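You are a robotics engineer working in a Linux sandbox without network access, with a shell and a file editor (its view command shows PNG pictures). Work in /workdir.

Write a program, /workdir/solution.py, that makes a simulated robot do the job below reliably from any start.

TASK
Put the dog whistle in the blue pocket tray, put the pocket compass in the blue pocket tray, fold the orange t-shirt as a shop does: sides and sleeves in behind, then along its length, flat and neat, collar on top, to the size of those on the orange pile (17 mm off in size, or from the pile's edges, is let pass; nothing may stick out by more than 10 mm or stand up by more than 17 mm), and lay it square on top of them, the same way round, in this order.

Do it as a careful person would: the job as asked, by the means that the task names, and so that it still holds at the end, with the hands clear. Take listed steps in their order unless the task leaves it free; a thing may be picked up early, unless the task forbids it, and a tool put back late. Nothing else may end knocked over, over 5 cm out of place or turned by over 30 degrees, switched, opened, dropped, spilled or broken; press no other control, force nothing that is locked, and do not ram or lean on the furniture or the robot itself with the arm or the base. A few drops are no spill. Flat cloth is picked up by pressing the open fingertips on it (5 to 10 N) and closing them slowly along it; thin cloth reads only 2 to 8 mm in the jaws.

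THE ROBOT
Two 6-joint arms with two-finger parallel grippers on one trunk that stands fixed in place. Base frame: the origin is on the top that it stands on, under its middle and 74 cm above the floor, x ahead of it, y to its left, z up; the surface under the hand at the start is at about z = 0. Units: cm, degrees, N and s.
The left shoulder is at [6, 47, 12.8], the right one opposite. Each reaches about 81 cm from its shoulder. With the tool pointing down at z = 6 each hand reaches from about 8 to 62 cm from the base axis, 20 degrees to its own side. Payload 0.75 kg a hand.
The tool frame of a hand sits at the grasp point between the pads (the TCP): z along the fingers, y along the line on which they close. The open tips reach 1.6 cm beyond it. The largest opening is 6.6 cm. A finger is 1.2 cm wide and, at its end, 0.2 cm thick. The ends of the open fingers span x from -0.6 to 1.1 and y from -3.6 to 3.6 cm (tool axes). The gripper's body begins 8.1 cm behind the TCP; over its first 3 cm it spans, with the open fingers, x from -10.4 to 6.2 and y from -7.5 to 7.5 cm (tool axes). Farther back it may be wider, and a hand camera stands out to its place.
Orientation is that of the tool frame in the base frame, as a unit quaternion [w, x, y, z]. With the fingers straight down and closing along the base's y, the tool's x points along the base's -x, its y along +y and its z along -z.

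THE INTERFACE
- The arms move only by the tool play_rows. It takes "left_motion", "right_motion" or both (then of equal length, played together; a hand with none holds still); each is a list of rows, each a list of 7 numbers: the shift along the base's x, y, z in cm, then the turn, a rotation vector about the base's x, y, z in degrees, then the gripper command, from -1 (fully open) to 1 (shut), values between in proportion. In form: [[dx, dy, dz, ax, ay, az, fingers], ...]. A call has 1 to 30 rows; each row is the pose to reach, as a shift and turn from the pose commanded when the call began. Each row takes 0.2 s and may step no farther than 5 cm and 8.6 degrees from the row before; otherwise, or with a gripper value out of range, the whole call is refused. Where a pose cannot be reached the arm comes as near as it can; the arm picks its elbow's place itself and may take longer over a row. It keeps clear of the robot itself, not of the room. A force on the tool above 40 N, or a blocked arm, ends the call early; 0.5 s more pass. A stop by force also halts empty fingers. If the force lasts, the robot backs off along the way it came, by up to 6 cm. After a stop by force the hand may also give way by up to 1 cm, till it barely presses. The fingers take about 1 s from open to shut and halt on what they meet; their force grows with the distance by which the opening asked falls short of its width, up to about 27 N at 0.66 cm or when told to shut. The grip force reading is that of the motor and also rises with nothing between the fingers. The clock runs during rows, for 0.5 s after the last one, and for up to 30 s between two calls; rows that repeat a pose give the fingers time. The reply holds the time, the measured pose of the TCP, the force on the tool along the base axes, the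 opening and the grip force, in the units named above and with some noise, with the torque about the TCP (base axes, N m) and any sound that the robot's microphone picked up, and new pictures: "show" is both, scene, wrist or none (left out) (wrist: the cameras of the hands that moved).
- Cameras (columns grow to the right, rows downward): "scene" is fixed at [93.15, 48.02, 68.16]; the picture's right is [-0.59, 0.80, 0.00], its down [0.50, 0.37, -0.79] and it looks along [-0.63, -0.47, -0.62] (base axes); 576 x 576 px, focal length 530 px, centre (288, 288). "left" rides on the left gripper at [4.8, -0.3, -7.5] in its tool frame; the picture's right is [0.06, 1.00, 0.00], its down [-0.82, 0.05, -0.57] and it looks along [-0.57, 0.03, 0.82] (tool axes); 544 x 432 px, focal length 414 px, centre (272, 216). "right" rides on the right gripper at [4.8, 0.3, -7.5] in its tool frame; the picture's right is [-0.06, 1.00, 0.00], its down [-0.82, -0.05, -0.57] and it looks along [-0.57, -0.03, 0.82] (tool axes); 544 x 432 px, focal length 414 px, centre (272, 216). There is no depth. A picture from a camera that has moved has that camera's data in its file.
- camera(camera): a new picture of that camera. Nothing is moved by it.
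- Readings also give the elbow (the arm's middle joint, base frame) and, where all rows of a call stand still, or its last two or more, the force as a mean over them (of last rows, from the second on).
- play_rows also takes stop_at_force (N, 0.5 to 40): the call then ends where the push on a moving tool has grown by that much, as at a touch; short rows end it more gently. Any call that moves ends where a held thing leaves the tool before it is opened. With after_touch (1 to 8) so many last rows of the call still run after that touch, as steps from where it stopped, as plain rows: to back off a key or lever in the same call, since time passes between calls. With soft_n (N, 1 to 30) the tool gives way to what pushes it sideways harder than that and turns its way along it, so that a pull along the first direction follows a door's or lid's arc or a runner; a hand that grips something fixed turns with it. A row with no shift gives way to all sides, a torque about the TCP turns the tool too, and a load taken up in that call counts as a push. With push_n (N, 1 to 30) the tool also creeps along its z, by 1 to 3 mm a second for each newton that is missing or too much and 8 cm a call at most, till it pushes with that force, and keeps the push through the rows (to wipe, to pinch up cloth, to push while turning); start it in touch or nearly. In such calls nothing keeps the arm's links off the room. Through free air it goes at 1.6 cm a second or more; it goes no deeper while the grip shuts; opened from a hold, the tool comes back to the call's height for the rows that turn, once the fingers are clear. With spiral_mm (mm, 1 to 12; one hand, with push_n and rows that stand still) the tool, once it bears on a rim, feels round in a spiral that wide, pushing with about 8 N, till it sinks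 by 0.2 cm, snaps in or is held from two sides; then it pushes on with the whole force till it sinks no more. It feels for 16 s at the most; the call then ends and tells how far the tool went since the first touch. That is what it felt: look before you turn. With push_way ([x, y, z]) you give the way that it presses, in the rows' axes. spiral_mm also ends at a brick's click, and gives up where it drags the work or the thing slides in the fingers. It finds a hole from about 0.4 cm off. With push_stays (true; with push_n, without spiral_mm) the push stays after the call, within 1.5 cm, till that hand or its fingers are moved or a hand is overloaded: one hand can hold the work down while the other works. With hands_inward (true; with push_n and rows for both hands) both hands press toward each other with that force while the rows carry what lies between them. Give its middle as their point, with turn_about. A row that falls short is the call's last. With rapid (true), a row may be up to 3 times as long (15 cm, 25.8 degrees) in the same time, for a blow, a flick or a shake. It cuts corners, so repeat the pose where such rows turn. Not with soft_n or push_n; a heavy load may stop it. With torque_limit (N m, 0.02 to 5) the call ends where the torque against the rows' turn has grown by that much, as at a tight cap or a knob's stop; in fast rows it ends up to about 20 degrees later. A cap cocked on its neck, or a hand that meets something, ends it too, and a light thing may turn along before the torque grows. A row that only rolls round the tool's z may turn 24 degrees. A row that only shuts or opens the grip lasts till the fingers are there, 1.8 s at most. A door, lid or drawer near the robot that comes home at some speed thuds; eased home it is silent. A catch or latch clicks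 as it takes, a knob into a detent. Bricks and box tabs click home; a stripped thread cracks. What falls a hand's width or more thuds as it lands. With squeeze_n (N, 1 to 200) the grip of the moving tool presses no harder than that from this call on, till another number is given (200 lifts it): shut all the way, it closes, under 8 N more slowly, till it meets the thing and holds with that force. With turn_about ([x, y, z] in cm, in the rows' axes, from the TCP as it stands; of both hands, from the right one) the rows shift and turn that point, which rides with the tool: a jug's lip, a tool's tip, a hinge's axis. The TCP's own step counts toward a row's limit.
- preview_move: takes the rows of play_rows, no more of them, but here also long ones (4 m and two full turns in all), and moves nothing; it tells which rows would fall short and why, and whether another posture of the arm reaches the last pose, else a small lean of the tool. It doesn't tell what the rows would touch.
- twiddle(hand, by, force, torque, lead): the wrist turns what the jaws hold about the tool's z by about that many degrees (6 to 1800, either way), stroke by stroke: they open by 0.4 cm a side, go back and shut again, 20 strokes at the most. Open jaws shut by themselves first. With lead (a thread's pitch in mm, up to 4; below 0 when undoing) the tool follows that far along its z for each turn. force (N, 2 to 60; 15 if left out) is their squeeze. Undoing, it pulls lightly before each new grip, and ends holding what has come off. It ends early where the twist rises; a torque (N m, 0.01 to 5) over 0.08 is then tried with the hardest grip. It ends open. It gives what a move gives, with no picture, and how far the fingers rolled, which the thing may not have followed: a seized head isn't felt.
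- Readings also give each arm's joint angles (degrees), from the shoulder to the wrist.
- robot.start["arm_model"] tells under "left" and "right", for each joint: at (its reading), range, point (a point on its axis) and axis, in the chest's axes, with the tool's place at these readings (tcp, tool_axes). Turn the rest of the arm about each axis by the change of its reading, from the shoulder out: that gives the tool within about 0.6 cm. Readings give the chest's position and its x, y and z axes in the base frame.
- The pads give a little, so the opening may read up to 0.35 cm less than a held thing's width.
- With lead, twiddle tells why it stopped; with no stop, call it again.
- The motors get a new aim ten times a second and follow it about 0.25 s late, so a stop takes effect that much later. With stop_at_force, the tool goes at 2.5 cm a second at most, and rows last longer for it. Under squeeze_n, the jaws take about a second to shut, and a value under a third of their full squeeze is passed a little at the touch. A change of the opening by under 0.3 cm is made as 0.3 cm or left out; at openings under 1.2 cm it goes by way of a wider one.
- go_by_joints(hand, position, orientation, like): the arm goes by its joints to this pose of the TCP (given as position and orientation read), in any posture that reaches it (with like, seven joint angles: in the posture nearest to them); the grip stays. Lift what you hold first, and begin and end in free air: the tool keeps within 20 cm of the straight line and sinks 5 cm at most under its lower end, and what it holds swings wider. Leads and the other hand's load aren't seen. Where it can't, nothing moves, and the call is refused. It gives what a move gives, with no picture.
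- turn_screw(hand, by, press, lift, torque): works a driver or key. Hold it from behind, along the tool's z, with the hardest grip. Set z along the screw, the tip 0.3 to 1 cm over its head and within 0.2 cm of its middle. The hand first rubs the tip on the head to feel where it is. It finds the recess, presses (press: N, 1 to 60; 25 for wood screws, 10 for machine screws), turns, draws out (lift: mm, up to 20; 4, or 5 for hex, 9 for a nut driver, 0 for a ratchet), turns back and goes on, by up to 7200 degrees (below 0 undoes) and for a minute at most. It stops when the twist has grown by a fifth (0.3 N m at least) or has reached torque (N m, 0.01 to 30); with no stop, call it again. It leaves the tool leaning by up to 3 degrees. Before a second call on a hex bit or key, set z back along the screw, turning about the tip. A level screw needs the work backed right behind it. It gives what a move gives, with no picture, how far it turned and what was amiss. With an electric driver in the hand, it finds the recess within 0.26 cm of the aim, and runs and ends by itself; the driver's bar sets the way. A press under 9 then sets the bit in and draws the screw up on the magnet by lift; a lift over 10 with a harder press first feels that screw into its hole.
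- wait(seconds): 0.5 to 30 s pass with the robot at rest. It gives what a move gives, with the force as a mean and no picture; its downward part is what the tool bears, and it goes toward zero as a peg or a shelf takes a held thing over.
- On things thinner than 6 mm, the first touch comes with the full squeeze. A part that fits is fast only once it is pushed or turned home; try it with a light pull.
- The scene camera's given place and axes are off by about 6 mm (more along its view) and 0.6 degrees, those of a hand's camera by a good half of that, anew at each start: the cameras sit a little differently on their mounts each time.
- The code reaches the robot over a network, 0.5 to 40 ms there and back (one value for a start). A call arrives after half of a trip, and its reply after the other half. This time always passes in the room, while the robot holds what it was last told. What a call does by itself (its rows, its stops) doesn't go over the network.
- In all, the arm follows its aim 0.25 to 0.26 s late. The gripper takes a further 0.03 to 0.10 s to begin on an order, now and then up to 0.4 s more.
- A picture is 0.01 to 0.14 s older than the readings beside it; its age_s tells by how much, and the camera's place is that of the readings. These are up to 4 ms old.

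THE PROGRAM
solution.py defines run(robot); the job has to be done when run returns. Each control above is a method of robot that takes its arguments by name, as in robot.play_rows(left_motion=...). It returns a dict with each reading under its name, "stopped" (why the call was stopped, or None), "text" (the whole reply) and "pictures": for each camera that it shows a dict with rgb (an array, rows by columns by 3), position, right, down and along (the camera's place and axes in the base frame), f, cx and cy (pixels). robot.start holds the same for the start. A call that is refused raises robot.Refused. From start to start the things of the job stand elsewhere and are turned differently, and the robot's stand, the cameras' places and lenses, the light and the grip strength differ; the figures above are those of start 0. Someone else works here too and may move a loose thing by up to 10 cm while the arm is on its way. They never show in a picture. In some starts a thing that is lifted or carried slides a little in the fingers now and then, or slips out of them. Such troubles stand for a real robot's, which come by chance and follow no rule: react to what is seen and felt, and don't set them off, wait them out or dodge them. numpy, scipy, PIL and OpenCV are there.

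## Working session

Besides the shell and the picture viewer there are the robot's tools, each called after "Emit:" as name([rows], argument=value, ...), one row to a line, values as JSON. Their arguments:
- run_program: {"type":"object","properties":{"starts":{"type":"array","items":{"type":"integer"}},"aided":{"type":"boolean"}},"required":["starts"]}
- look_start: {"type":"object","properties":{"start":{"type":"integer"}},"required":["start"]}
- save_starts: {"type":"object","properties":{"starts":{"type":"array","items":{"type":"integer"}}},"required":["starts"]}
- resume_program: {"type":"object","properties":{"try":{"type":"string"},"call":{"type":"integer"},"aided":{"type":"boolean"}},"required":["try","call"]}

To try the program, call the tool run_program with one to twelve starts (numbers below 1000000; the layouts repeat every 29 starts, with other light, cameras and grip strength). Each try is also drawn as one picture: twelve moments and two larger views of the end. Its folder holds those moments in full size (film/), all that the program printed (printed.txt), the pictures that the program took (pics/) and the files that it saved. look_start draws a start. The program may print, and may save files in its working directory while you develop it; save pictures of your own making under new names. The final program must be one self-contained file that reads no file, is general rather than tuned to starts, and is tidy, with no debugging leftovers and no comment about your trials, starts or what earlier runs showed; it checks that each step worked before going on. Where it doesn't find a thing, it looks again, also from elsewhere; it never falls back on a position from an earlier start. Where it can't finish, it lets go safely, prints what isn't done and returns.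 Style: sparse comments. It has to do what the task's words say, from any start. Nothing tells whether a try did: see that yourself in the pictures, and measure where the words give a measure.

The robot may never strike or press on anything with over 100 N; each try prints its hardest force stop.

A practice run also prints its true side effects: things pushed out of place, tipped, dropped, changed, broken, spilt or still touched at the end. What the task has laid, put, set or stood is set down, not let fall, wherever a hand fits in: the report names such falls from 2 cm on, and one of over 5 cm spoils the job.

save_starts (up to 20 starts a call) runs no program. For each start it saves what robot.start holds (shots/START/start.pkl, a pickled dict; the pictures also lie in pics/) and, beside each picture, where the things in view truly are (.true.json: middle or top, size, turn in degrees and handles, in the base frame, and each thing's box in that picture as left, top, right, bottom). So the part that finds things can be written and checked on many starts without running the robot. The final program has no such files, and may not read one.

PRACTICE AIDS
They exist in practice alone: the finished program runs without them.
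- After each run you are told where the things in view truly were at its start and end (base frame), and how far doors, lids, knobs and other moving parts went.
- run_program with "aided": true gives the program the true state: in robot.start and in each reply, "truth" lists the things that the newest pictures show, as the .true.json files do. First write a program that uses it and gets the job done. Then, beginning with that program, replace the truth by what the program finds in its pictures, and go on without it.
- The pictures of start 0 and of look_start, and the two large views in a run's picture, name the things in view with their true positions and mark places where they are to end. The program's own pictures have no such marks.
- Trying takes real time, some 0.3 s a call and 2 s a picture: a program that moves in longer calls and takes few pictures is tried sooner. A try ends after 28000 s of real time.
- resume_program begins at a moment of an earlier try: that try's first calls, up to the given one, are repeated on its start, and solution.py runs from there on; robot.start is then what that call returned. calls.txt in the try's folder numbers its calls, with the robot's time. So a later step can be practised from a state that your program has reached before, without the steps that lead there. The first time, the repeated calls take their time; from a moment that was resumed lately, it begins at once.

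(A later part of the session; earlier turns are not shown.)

View /workdir/view/a.png

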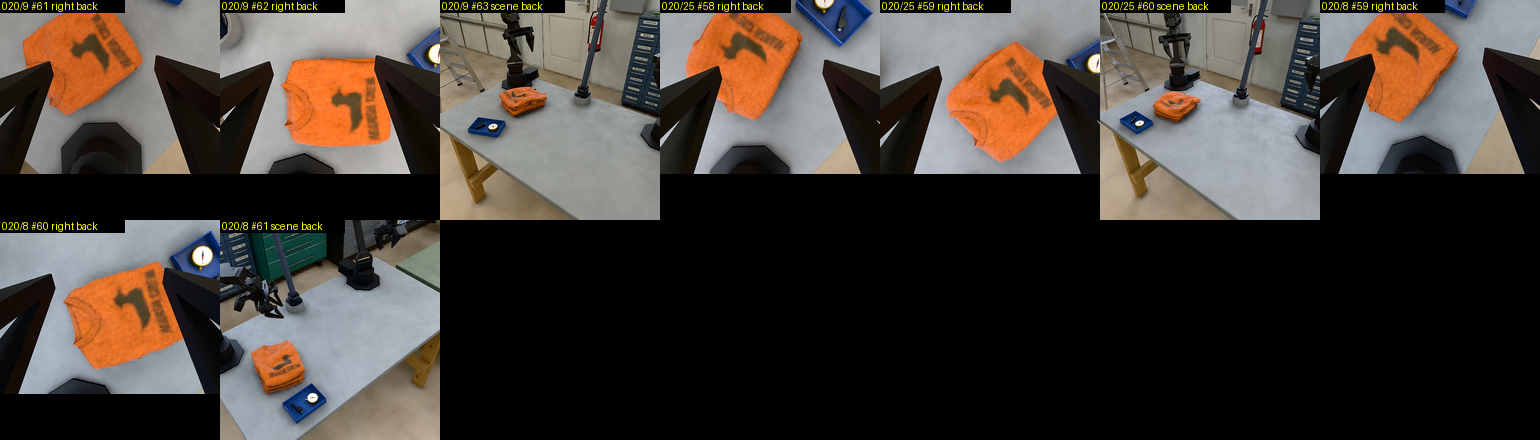

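```bash
cd /workdir; wc -l dev/*.py; cat tools/build.sh; cat dev/core.py dev/cal.py
```

```text
    65 dev/aid.py
   122 dev/arms.py
   152 dev/base.py
   162 dev/cal.py
   315 dev/cloth.py
   249 dev/cloth_014.py
   289 dev/cloth_019.py
   225 dev/cloth_old.py
   218 dev/core.py
   110 dev/dev.py
    36 dev/e1.py
    13 dev/e10.py
    67 dev/e11.py
    74 dev/e12.py
    35 dev/e13.py
    27 dev/e14.py
    92 dev/e15.py
   135 dev/e16.py
    62 dev/e2.py
    58 dev/e3.py
    79 dev/e4.py
    19 dev/e7.py
    40 dev/e8.py
    54 dev/e9.py
   188 dev/fold.py
    91 dev/fold_014.py
   148 dev/fold_019.py
   127 dev/fold_old.py
     8 dev/kin.py
    85 dev/see.py
   142 dev/shirt.py
   165 dev/things.py
  3652 total
#!/bin/bash
cd /workdir; cat $(for f in "$@"; do echo dev/$f.py; done) > solution.py; python3 -c "import ast;ast.parse(open('solution.py').read())"; date
from dataclasses import dataclass, replace
from itertools import product

import cv2
import numpy as np
from scipy import ndimage, optimize
from scipy.spatial import cKDTree
from scipy.spatial.transform import Rotation as Rot

HANDS = ("left", "right")
SHOULDER = {"left": np.array([6.0, 47.0, 12.8]), "right": np.array([6.0, -47.0, 12.8])}
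UP = np.array([0.0, 0.0, 1.0])
OPEN = 6.6


def vec(*v):
    return np.array(v, float)


def norm(v):
    return float(np.linalg.norm(v))


def unit(v):
    return np.asarray(v, float) / (norm(v) + 1e-12)


def cross(a, b):
    return vec(a[1] * b[2] - a[2] * b[1], a[2] * b[0] - a[0] * b[2], a[0] * b[1] - a[1] * b[0])


def angle(y, x):
    return float(np.degrees(np.arctan2(y, x)))


def heading(v):
    return angle(v[1], v[0])


def turned(rotvec):
    return cv2.Rodrigues(np.radians(np.asarray(rotvec, float)))[0]


def turn_of(matrix):
    return np.degrees(cv2.Rodrigues(matrix)[0].ravel())


def along(deg):
    return vec(np.cos(np.radians(deg)), np.sin(np.radians(deg)))


def left_of(v):
    return vec(-v[1], v[0])


def wrap(a, period=360.0):
    return (a + period / 2) % period - period / 2


def at(p, z):
    return vec(p[0], p[1], z)


def bearing(hand, p):
    return heading(np.asarray(p)[:2] - SHOULDER[hand][:2])


@dataclass(frozen=True)
class Pose:
    """Fingers down with the camera facing `yaw`, then the tips leant by the vector `lean` (degrees)."""
    p: np.ndarray
    yaw: float
    lean: np.ndarray
    gap: float

    def axes(self):
        return turned((self.lean[1], -self.lean[0], 0)) @ turned((0, 0, self.yaw)) * (-1, 1, -1)

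    def but(self, **changes):
        return replace(self, **changes)

    def to(self, p, z=None):
        return replace(self, p=np.asarray(p, float) if z is None else at(p, z))

    def up(self, dz):
        return self.to(self.p + dz * UP)

    def blend(self, other, t):
        return Pose(*(a + (b - a) * t for a, b in zip((self.p, self.yaw, self.lean, self.gap),
                                                      (other.p, other.yaw, other.lean, other.gap))))


def apart(a, b):
    return max(norm(b.p - a.p), 0.55 * np.hypot(b.yaw - a.yaw, norm(b.lean - a.lean)))


def pose_from(hand, p, axes, gap):
    z = axes[:, 2]
    lean = unit(z[:2]) * angle(norm(z[:2]), -z[2])
    yaw = heading(turned((-lean[1], lean[0], 0)) @ -axes[:, 0])
    b = bearing(hand, p - 20 * z)
    return Pose(np.asarray(p, float), b + wrap(yaw - b), lean, gap)


def skeleton(hand, p, z):
    """Elbow, wrist, the shoulder's and elbow's axis, the forearm's direction and the wrist's hinge."""
    w = p - 20.0 * z - SHOULDER[hand]
    d, out = norm(w), unit(at(w, 0))
    upper = np.arctan2(w @ out, w[2]) - np.arccos(np.clip((d * d + 36.4) / (61.2 * d), -1, 1))
    elbow = 30.6 * (np.sin(upper) * out + np.cos(upper) * UP)
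    fore = unit(w - elbow)
    return elbow, w, vec(-out[1], out[0], 0), fore, unit(cross(fore, z))


def joints(hand, pose):
    """Shoulder-to-wrist distance and the five joint angles after the waist."""
    _, y, z = pose.axes().T
    elbow, w, side, fore, hinge = skeleton(hand, pose.p, z)
    out = cross(side, UP)
    shoulder = angle(elbow @ out, elbow[2]) - 11.2
    return (norm(w), shoulder, angle(fore @ out, fore[2]) - shoulder, angle(cross(side, hinge) @ fore, side @ hinge),
            angle(norm(cross(fore, z)), fore @ z), angle(cross(hinge, y) @ z, hinge @ y))


def posture(hand, pose):
    return vec(bearing(hand, pose.p - 20 * pose.axes()[:, 2]), *joints(hand, pose)[1:])


def bent(hand, p, axes, offsets):
    """Turn the six joints on by `offsets` from the posture that has the tool at p; gives the turn and the new p."""
    elbow, wrist, side, fore, hinge = skeleton(hand, p, axes[:, 2])
    total, p = np.eye(3), p - SHOULDER[hand]
    for axis, pivot, by in zip((axes[:, 2], hinge, fore, side, side, UP), (wrist, wrist, wrist, elbow, 0, 0), offsets[::-1]):
        step = turned(axis * by)
        total, p = step @ total, pivot + step @ (p - pivot)
    return total, p + SHOULDER[hand]


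BALLS = np.array([(0, 0, -3), (-7, 0, -12), (0, -4, -11), (0, 4, -11), (4, 0, -9), (-2, 0, -16)])
RADII = np.r_[4, 4.5, 4.5, 4.5, 3.5, 5, [4] * 10]
BODY = np.array([(-10.4, 0, -8.1), (6.2, 0, -8.1), *product((-2, 2), (-7.5, 7.5), [-8.1])])


def bulk(hand, pose):
    """The centres of balls that cover the hand and the arm."""
    axes = pose.axes()
    elbow, wrist = skeleton(hand, pose.p, axes[:, 2])[:2]
    arm = np.vstack([wrist + np.outer(np.arange(6) / 5, elbow - wrist), np.outer(np.arange(4) / 3, elbow)])
    return np.vstack([pose.p + BALLS @ axes.T, SHOULDER[hand] + arm])


def cramp(hand, pose):
    """How much nearer than it should the hand comes to the trunk, and to its own arm's base."""
    balls = bulk(hand, pose)
    base = np.minimum(RADII[:6] + 9 - np.hypot(*(balls[:6] - SHOULDER[hand]).T[:2]), 21 - balls[:6, 2])
    return (RADII + 3 - np.hypot(*balls.T[:2])).max(), base.max()


def strain(hand, pose):
    """Zero or less where the arm takes the pose with some room to spare."""
    d, shoulder, elbow, twist, bend, roll = joints(hand, pose)
    axes = pose.axes()
    overhang = norm((pose.p - 20 * axes[:, 2] - SHOULDER[hand])[:2])
    lowest = pose.p[2] + (BODY @ axes[2]).min()
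    return max(4 * max(cramp(hand, pose)), 4 * (d - 58.5), shoulder - 64, -95 - shoulder, elbow - 160, abs(twist) - 85,
               bend - 116, 12 - bend, abs(roll) - 164, 4 * (9 - overhang), 4 * (1.2 - lowest))


def room(poses):
    """The clearance between the two arms."""
    a, b = (bulk(h, poses[h]) for h in HANDS)
    return (np.linalg.norm(a[:, None] - b, axis=-1) - RADII[:, None] - RADII).min()


def eased(hand, pose, most=80.0):
    """The pose with the least further lean, outward or inward, that the arm can take."""
    if strain(hand, pose) <= 0:
        return pose
    out = along(bearing(hand, pose.p))
    best = (np.inf, pose)
    for extra in sorted(np.arange(-40, most, 2.0), key=abs):
        tried = pose.but(lean=pose.lean + extra * out)
        s = strain(hand, tried)
        if s <= 0:
            return tried
        best = min(best, (s, tried), key=lambda b: b[0])
    return best[1]


def facing(hand, p, yaw=None, gap=OPEN, lean=(0.0, 0.0), period=360.0):
    b = bearing(hand, p)
    return eased(hand, Pose(np.asarray(p, float), b if yaw is None else b + wrap(yaw - b, period), vec(*lean), gap))


LENS = vec(4.8, 0, -7.5)
SIGHT = unit(vec(-0.53, 0, 0.85))


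def view_pose(hand, target, distance, near, slants=(0, 10, 20, 30)):
    """A pose from which the hand's camera looks at target, as steeply and as close to `near` as can be."""
    best = (np.inf, None)
    b = bearing(hand, target)
    for slant in slants:
        for side in (0,) if slant == 0 else (-40, 0, 40):
            ray = at(np.sin(np.radians(slant)) * along(b + side), -np.cos(np.radians(slant)))
            base = turned(unit(cross(SIGHT, ray)) * angle(norm(cross(SIGHT, ray)), SIGHT @ ray))
            for spin in range(0, 360, 15):
                axes = turned(spin * ray) @ base
                pose = pose_from(hand, at(target, 0) - distance * ray - axes @ LENS, axes, OPEN)
                cost = 20 * max(0, strain(hand, pose)) + slant + 0.05 * abs(pose.yaw - near.yaw) + 0.2 * abs(joints(hand, pose)[3])
                best = min(best, (cost, pose), key=lambda c: c[0])
    return best[1]


def tool_reading(reply, hand):
    w, x, y, z = reply[hand + "_orientation"]
    return vec(*reply[hand + "_position"]), Rot.from_quat([x, y, z, w]).as_matrix()


CELL = 0.25
CORNER = vec(-10, -75)
GRID = CORNER + CELL * np.stack(np.mgrid[:320, :600], -1)


def blur(image, sigma):
    return cv2.GaussianBlur(np.asarray(image, np.float32), (0, 0), sigma)


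def disc(radius):
    return cv2.getStructuringElement(cv2.MORPH_ELLIPSE, (2 * radius + 1,) * 2)


def grown(mask, by):
    return (cv2.dilate if by > 0 else cv2.erode)(mask.astype(np.uint8), disc(abs(by))) > 0


@dataclass(frozen=True)
class Camera:
    p: np.ndarray
    axes: np.ndarray
    f: float
    centre: np.ndarray

    def pixel(self, points, z=None):
        if z is not None:
            points = np.concatenate([points, np.full(np.shape(points)[:-1] + (1,), z)], -1)
        q = (points - self.p) @ self.axes
        return self.centre + self.f * q[..., :2] / np.maximum(q[..., 2:], 1e-3)

    def ground(self, pixels, z=0.0):
        ray = (np.asarray(pixels) - self.centre) / self.f @ self.axes[:, :2].T + self.axes[:, 2]
        return self.p[:2] + ray[..., :2] * (z - self.p[2]) / np.minimum(ray[..., 2:], -1e-3)

    def plan(self, image, z=0.0):
        """The image laid on the table's grid, as if all in it were at height z."""
        u = np.clip(self.pixel(GRID, z), -9, 9999).astype(np.float32)
        return cv2.remap(np.asarray(image, np.float32), u[..., 0], u[..., 1], cv2.INTER_LINEAR)


class Shot:
    def __init__(self, name, reply):
        pic = reply["pictures"][name]
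        self.name, self.rgb = name, np.asarray(pic["rgb"])
        self.given = Camera(vec(*pic["position"]), np.array([pic["right"], pic["down"], pic["along"]], float).T,
                            pic["f"], vec(pic["cx"], pic["cy"]) - 0.5)
        self.cam = self.given
        self.tool = tool_reading(reply, name) if name in HANDS else None
        light = np.log(blur(self.rgb, 1.2) + 4)
        self.grey = light.mean(-1)
        self.tint = light[..., ::2] - light[..., 1:2]
        spot = self.given.ground(np.stack(np.mgrid[:self.rgb.shape[0], :self.rgb.shape[1]][::-1], -1))
        likely = (np.abs(spot - (25, 0)) < (25, 50)).all(-1) & (np.abs(self.tint).max(-1) < 0.3) & (self.grey > 4.1)
        if likely.sum() > 500:
            self.tint -= np.median(self.tint[likely], 0)
        self.grey -= np.median(self.grey[likely]) if likely.sum() > 500 else 5.0

    def bare(self):
        smooth = np.hypot(*np.gradient(blur(self.grey, 1.5))) < 0.012
        return grown((np.linalg.norm(self.tint, axis=-1) < 0.06) & (np.abs(self.grey) < 0.35) & smooth, -3)

    def orange(self):
        red, blue = np.moveaxis(self.tint, -1, 0)
        sure = grown(grown((red > 0.48) & (blue < -0.25) & (red > -0.38 * blue) & (self.grey > -1.7), -1), 1)
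        return sure | (grown(sure, 3) & (red - blue > 0.62) & (blue < -0.15))

    def printed(self):
        red, blue = np.moveaxis(self.tint, -1, 0)
        return grown(grown((red < 0.4) & (blue < -0.25) & (self.grey < -0.65) & (self.grey > -1.5), -1), 1)

    def cloth(self):
        orange = self.orange()
        return ndimage.binary_fill_holes(ndimage.binary_propagation(orange, mask=orange | grown(self.printed(), 1) & grown(orange, 14)))

    def blue(self):
        return grown(grown((self.tint[..., 1] - self.tint[..., 0] > 0.55) & (self.tint[..., 1] > 0.2), -2), 2)

    def brass(self):
        return (self.tint[..., 1] < -0.4) & (self.tint[..., 0] < -0.36 * self.tint[..., 1])

    def dark(self):
        return (self.grey < -0.45) & (self.tint[..., 1] > -0.25) & ~grown(self.orange() | self.blue(), 2)

    def hidden(self):
        """Fingers and arms: whatever is dark and runs out of the picture, and the picture's rim."""
        rim = np.pad(np.zeros(np.subtract(self.grey.shape, 2), bool), 1, constant_values=True)
        black = (self.grey < -1.35) & ~grown(self.orange() | self.blue(), 2)
        parts = ndimage.label((self.dark() & (self.grey < -0.7)) | black | rim)[0]
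        return grown(parts == parts[0, 0], 4)


class Calibration:
    """Joint offsets and camera mounts, found by making the table's grain agree between pictures."""
    SLOT = {"scene": slice(0, 6), "left": slice(6, 18), "right": slice(18, 30)}
    SPREAD = vec(*[0.5] * 6, *[1, 0.5, 0.5, 3, 1.5, 2.5, 0.22, 0.22, 0.22, 0.25, 0.25, 0.25] * 2)

    def __init__(self):
        self.errors = np.zeros(30)
        self.doubt = np.diag(self.SPREAD ** 2)

    def offsets(self, hand):
        return self.errors[self.SLOT[hand]][:6]

    def camera(self, shot, errors=None):
        e, cam = (self.errors if errors is None else errors)[self.SLOT[shot.name]], shot.given
        if shot.tool is None:
            return replace(cam, p=cam.p + e[:3], axes=turned(e[3:]) @ cam.axes)
        p, axes = shot.tool
        turn, tip = bent(shot.name, p, axes, e[:6])
        return replace(cam, p=tip + turn @ (cam.p - p + axes @ e[6:9]), axes=turn @ turned(axes @ e[9:]) @ cam.axes)

    def grain(self, shot):
        cam = self.camera(shot)
        mask = (cam.plan(shot.bare()) > 0.99).astype(np.float32)
        grey = cam.plan(blur(shot.grey, max(0.3, 0.4 * CELL * cam.f / cam.p[2]))) * mask
        fine, coarse = (blur(grey, s / CELL) / (blur(mask, s / CELL) + 1e-6) for s in (0.35, 1.5))
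        mask = grown(mask, -3).astype(np.float32)
        band = (fine - coarse) * mask
        spread = np.sqrt(blur(band ** 2, 3 / CELL) / (blur(mask, 3 / CELL) + 1e-6))
        return np.clip(band / (spread + 5e-4), -2.5, 2.5), mask

    @staticmethod
    def matches(first, second, half, reach):
        (a, mask_a), (b, mask_b) = first, second
        shared = cv2.blur(mask_a * mask_b, (2 * half + 1,) * 2)
        edge, found = half + reach, []
        for i, j in edge + (half + 4) * np.argwhere(shared[edge:-edge:half + 4, edge:-edge:half + 4] > 0.65):
            near, far = np.s_[i - half:i + half + 1, j - half:j + half + 1], np.s_[i - edge:i + edge + 1, j - edge:j + edge + 1]
            both, power_a, power_b = (cv2.matchTemplate(big, small, cv2.TM_CCORR) for big, small in (
                (b[far], a[near]), (mask_b[far], a[near] ** 2), (b[far] ** 2, mask_a[near])))
            score = both / np.sqrt(np.maximum(power_a * power_b, (1.2 * half) ** 4))
            p, q = np.unravel_index(score.argmax(), score.shape)
            if score[p, q] > 0.5 and 0 < min(p, q) and max(p, q) < 2 * reach:
                peak = [0.5 * (s[0] - s[2]) / (s[0] - 2 * s[1] + s[2]) for s in (score[p - 1:p + 2, q], score[p, q - 1:q + 2])]
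                found.append((GRID[i, j], GRID[i, j] + CELL * (vec(p, q) - reach + peak)))
        return np.array(found)

    def fit(self, shots):
        for half, reach, scales in ((22, 24, (4, 2, 1)), (20, 14, (1, 0.5)), (16, 6, (0.4, 0.2)), (16, 3, (0.2, 0.15))):
            cams, grains = [self.camera(s) for s in shots], [self.grain(s) for s in shots]
            pairs = [(i, j, self.matches(grains[i], grains[j], half, reach)) for i in range(len(shots)) for j in range(i)]
            pairs = [(i, j, cams[i].pixel(m[:, 0], 0), cams[j].pixel(m[:, 1], 0)) for i, j, m in pairs if len(m)]
            if not pairs:
                return

            def misfit(errors):
                now = [self.camera(s, errors) for s in shots]
                return np.vstack([now[i].ground(u) - now[j].ground(v) for i, j, u, v in pairs])

            for scale in np.repeat(scales, 2):
                off = misfit(self.errors)
                weight = np.repeat(1 / (1.5 * scale * (1 + (off ** 2).sum(1) / (2 * scale) ** 2)), 2)
                slope = np.stack([(misfit(self.errors + d) - off).ravel() * weight for d in 1e-3 * np.eye(30)], 1) * 1e3
                self.doubt = np.linalg.inv(slope.T @ slope + np.diag(self.SPREAD ** -2))
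                self.errors = self.errors - self.doubt @ (slope.T @ (off.ravel() * weight) + self.errors / self.SPREAD ** 2)

    def tip_doubt(self, hand):
        pose = facing(hand, vec(32, 0.2 * SHOULDER[hand][1], 1))
        slope = np.stack([bent(hand, pose.p, pose.axes(), d)[1] - pose.p for d in np.eye(6)], 1)
        return np.sqrt(np.trace(slope @ self.doubt[self.SLOT[hand], self.SLOT[hand]][:6, :6] @ slope.T))
```

```bash
cd /workdir; cat dev/arms.py dev/see.py
```

```text
class Unfinished(Exception):
    """The job can't be carried on."""


class Mishap(Exception):
    """A step has gone wrong and can be tried again."""


class Arms:
    """Takes true poses and makes up for joint offsets, friction and sag."""
    FRICTION = vec(0.2, 0.8, 0.45, 0, 0, 0)
    SAG = vec(0, 1.5, 0, 0, 0, 0)

    def __init__(self, robot):
        self.robot, self.last, self.settled = robot, robot.start, True
        self.cal, self.obstacles = Calibration(), {}
        self.way = {h: np.zeros(6) for h in HANDS}
        self.trim = {h: np.zeros(3) for h in HANDS}
        self.aim = {h: self.read(h, min(OPEN, self.gap(h))) for h in HANDS}
        self.sent = {h: self.order(h, self.aim[h]) for h in HANDS}

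    def gap(self, hand):
        return self.last[hand + "_grip_width"]

    def read(self, hand, gap=0.0):
        p, axes = tool_reading(self.last, hand)
        turn, p = bent(hand, p, axes, self.cal.offsets(hand))
        return pose_from(hand, p, turn @ axes, gap)

    def order(self, hand, pose):
        axes = pose.axes()
        turn, p = bent(hand, pose.p, axes, self.FRICTION * self.way[hand] - self.SAG - self.cal.offsets(hand))
        return p + self.trim[hand], turn @ axes

    def calibrate(self, shots):
        before = {h: self.read(h) for h in HANDS}
        self.cal.fit(shots)
        for h, old in before.items():
            new = self.read(h, self.aim[h].gap)
            self.aim[h] = new.to(new.p + self.aim[h].p - old.p)
        for shot in shots:
            shot.cam = self.cal.camera(shot)

    def path(self, legs, pace):
        hands = [h for h in HANDS if any(h in leg for leg in legs)]
        now, rows = {h: self.aim[h] for h in hands}, []
        for leg in legs:
            goal = {h: leg.get(h, now[h]) for h in hands}
            n = max(leg.get("rows", 1), *(int(np.ceil(apart(now[h], goal[h]) / leg.get("pace", pace))) for h in hands))
            between = [{h: now[h].blend(goal[h], i / n) for h in hands} for i in range(1, n)]
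            rows += [{h: eased(h, q) if strain(h, q) > 2 else q for h, q in row.items()} for row in between] + [goal]
            now = goal
        return rows

    def orders(self, poses, most):
        """Commands for the poses, with more put in wherever a step would be too long."""
        was, sent, rows = dict(self.aim), dict(self.sent), []
        for row in poses:
            for h, q in row.items():
                self.way[h] = np.clip(self.way[h] + posture(h, q) - posture(h, was[h]), -1, 1)
            new = {h: self.order(h, q) for h, q in row.items()}
            steps = {h: (new[h][0] - sent[h][0], turn_of(new[h][1] @ sent[h][1].T)) for h in row}
            n = 1 + int(max(max(norm(shift) / 4.95, norm(turn) / 8.5) for shift, turn in steps.values()) / most)
            rows += [{h: (sent[h][0] + shift * i / n, turned(turn * i / n) @ sent[h][1], row[h].gap)
                      for h, (shift, turn) in steps.items()} for i in range(1, n + 1)]
            was, sent = row, new
        return rows

    def play(self, rows, options):
        motions = {h + "_motion": [[*map(float, p - self.sent[h][0]), *map(float, turn_of(axes @ self.sent[h][1].T)),
                                    float(np.clip(1 - 2 * gap / OPEN, -1, 1))] for p, axes, gap in (row[h] for row in rows)]
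                   for h in rows[0]}
        self.last, self.settled = self.robot.play_rows(**motions, **options), False
        self.sent.update({h: order[:2] for h, order in rows[-1].items()})
        return not (self.last["stopped"] or "out of reach" in self.last["text"])

    def move(self, *legs, pace=4.0, **options):
        """Each leg maps hands to poses and may set its own "pace" (cm a row) or least number of "rows"."""
        poses = self.path(legs, pace)
        if min(room({**self.aim, **row}) for row in poses) < min(0.5, room(self.aim) - 0.5):
            raise Mishap("the arms would meet")
        rapid = max(leg.get("pace", pace) for leg in legs) > 5
        rows = self.orders(poses, 3 if rapid else 1)
        if rapid:
            options["rapid"] = True
        done = all(self.play(rows[i:i + 30], options) for i in range(0, len(rows), 30))
        for h, pose in poses[-1].items():
            now = self.read(h, pose.gap)
            self.aim[h] = pose if done else now
            if self.last["stopped"]:
                self.sent[h] = tool_reading(self.last, h)
            elif "push_n" in options:
                self.aim[h] = self.aim[h].to(now.p)
                p, axes = self.order(h, self.aim[h])
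                self.sent[h] = p + 0.6 * axes[:, 2], axes
            elif not done:
                self.sent[h] = self.order(h, now)
            elif pose.p[2] > 4.5:
                self.trim[h] += np.clip(0.4 * (pose.p - now.p), -0.5, 0.5)
        if not done and "stop_at_force" not in options and max(apart(self.aim[h], q) for h, q in poses[-1].items()) > 2.5:
            raise Mishap("an arm was stopped")

    def settle(self, hands, within=0.3, axes=(1, 1, 1)):
        for _ in range(3):
            off = {h: (self.aim[h].p - self.read(h).p) * axes for h in hands}
            if max(map(norm, off.values())) < within:
                return
            for h in hands:
                self.trim[h] += np.clip(off[h], -1.2, 1.2)
            self.play(self.orders([{h: self.aim[h] for h in hands}], 1), {})

    def go(self, *legs):
        self.move(*legs, pace=9.0)

    def look(self, name):
        if not self.settled:
            self.last, self.settled = self.robot.wait(seconds=0.5), True
        shot = Shot(name, {**self.last, **self.robot.camera(camera=name)})
        shot.cam = self.cal.camera(shot)
        return shot


def pieces(mask, least=1):
    labels, count = ndimage.label(mask)
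    sizes = np.bincount(labels.ravel(), minlength=count + 1)
    return [labels == i for i in np.argsort(-sizes) if i and sizes[i] >= least]


def filled(mask):
    hull = np.zeros(mask.shape, np.uint8)
    cv2.fillConvexPoly(hull, cv2.convexHull(cv2.findNonZero(mask.astype(np.uint8))), 1)
    return hull > 0


def footprint(shot, mask, height):
    """The table cells under an upright thing of this height with this silhouette."""
    return (shot.cam.plan(mask, 0.1 * height) > 0.5) & (shot.cam.plan(mask, 0.9 * height) > 0.5)


@dataclass(frozen=True)
class Box:
    centre: np.ndarray
    axis: np.ndarray
    size: np.ndarray

    def local(self, points):
        return (points - self.centre) @ np.array([self.axis, left_of(self.axis)]).T

    def point(self, ahead, aside):
        return self.centre + ahead * self.axis + aside * left_of(self.axis)

    def outside(self, points):
        return (np.abs(self.local(points)) - self.size / 2).max(-1)


def box_round(points):
    centre, size, turn = cv2.minAreaRect(np.float32(points))
    return Box(vec(*centre), along(turn + 90 * (size[1] > size[0])), vec(max(size), min(size)))


def sightings(shot, kind):
    """Footprints of all that is wholly in view and looks like a thing of this kind."""
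    if kind == "whistle":
        mask, height, areas = shot.dark() & (np.abs(shot.tint).max(-1) < 0.3), 1.8, (2.5, 13)
    elif kind == "compass":
        mask, height, areas = grown(grown(shot.brass() | ((shot.grey > 0.2) & grown(shot.brass(), 12)), 2), -2), 1.8, (11, 27)
    else:
        mask, height, areas = grown(grown(shot.blue(), 4), -4), 2.8, (110, 210)
    hidden, cloth, found = shot.hidden(), grown(shot.orange(), 4), []
    for piece in pieces(mask, 25)[:12]:
        if (piece & hidden).sum() > 0.012 * piece.sum() or (kind != "tray" and (piece & cloth).sum() > 0.2 * piece.sum()):
            continue
        cells = footprint(shot, piece if kind == "whistle" else filled(piece), height)
        if areas[0] < cells.sum() * CELL ** 2 < areas[1] and box_round(GRID[cells]).size[0] < 2.2 * areas[1] ** 0.5:
            found.append(cells)
    return found


def middle(cells):
    return GRID[cells].mean(0)


def agreed(shots, kind, table):
    """The sighting that most others agree with."""
    found = [c for s in shots for c in sightings(s, kind) if table.holds(middle(c))]
    if not found:
        return None
    spots = np.array([middle(c) for c in found])
    return found[int(np.argmax([np.exp(-np.linalg.norm(spots - p, axis=1) / 2).sum() for p in spots]))]


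class Table:
    def __init__(self, shots):
        bare = sum(s.cam.plan(grown(s.bare(), 3)) for s in shots)
        other = sum(s.cam.plan(~(grown(s.bare(), 6) | s.hidden() | s.orange() | s.blue())) for s in shots)
        score = np.cumsum((bare - other)[:, np.abs(GRID[0, :, 1]) < 45].sum(1))
        self.edge = GRID[int(score.argmax()), 0, 0]

    def holds(self, p):
        return -6 < p[0] < self.edge and abs(p[1]) < 70 and norm(p) > 7


def orange_cells(shots, z):
    seen = sum(s.cam.plan(~s.hidden(), z) for s in shots)
    return sum(s.cam.plan(s.cloth() & ~s.hidden(), z) for s in shots) > 0.6 * np.maximum(seen, 1)
```

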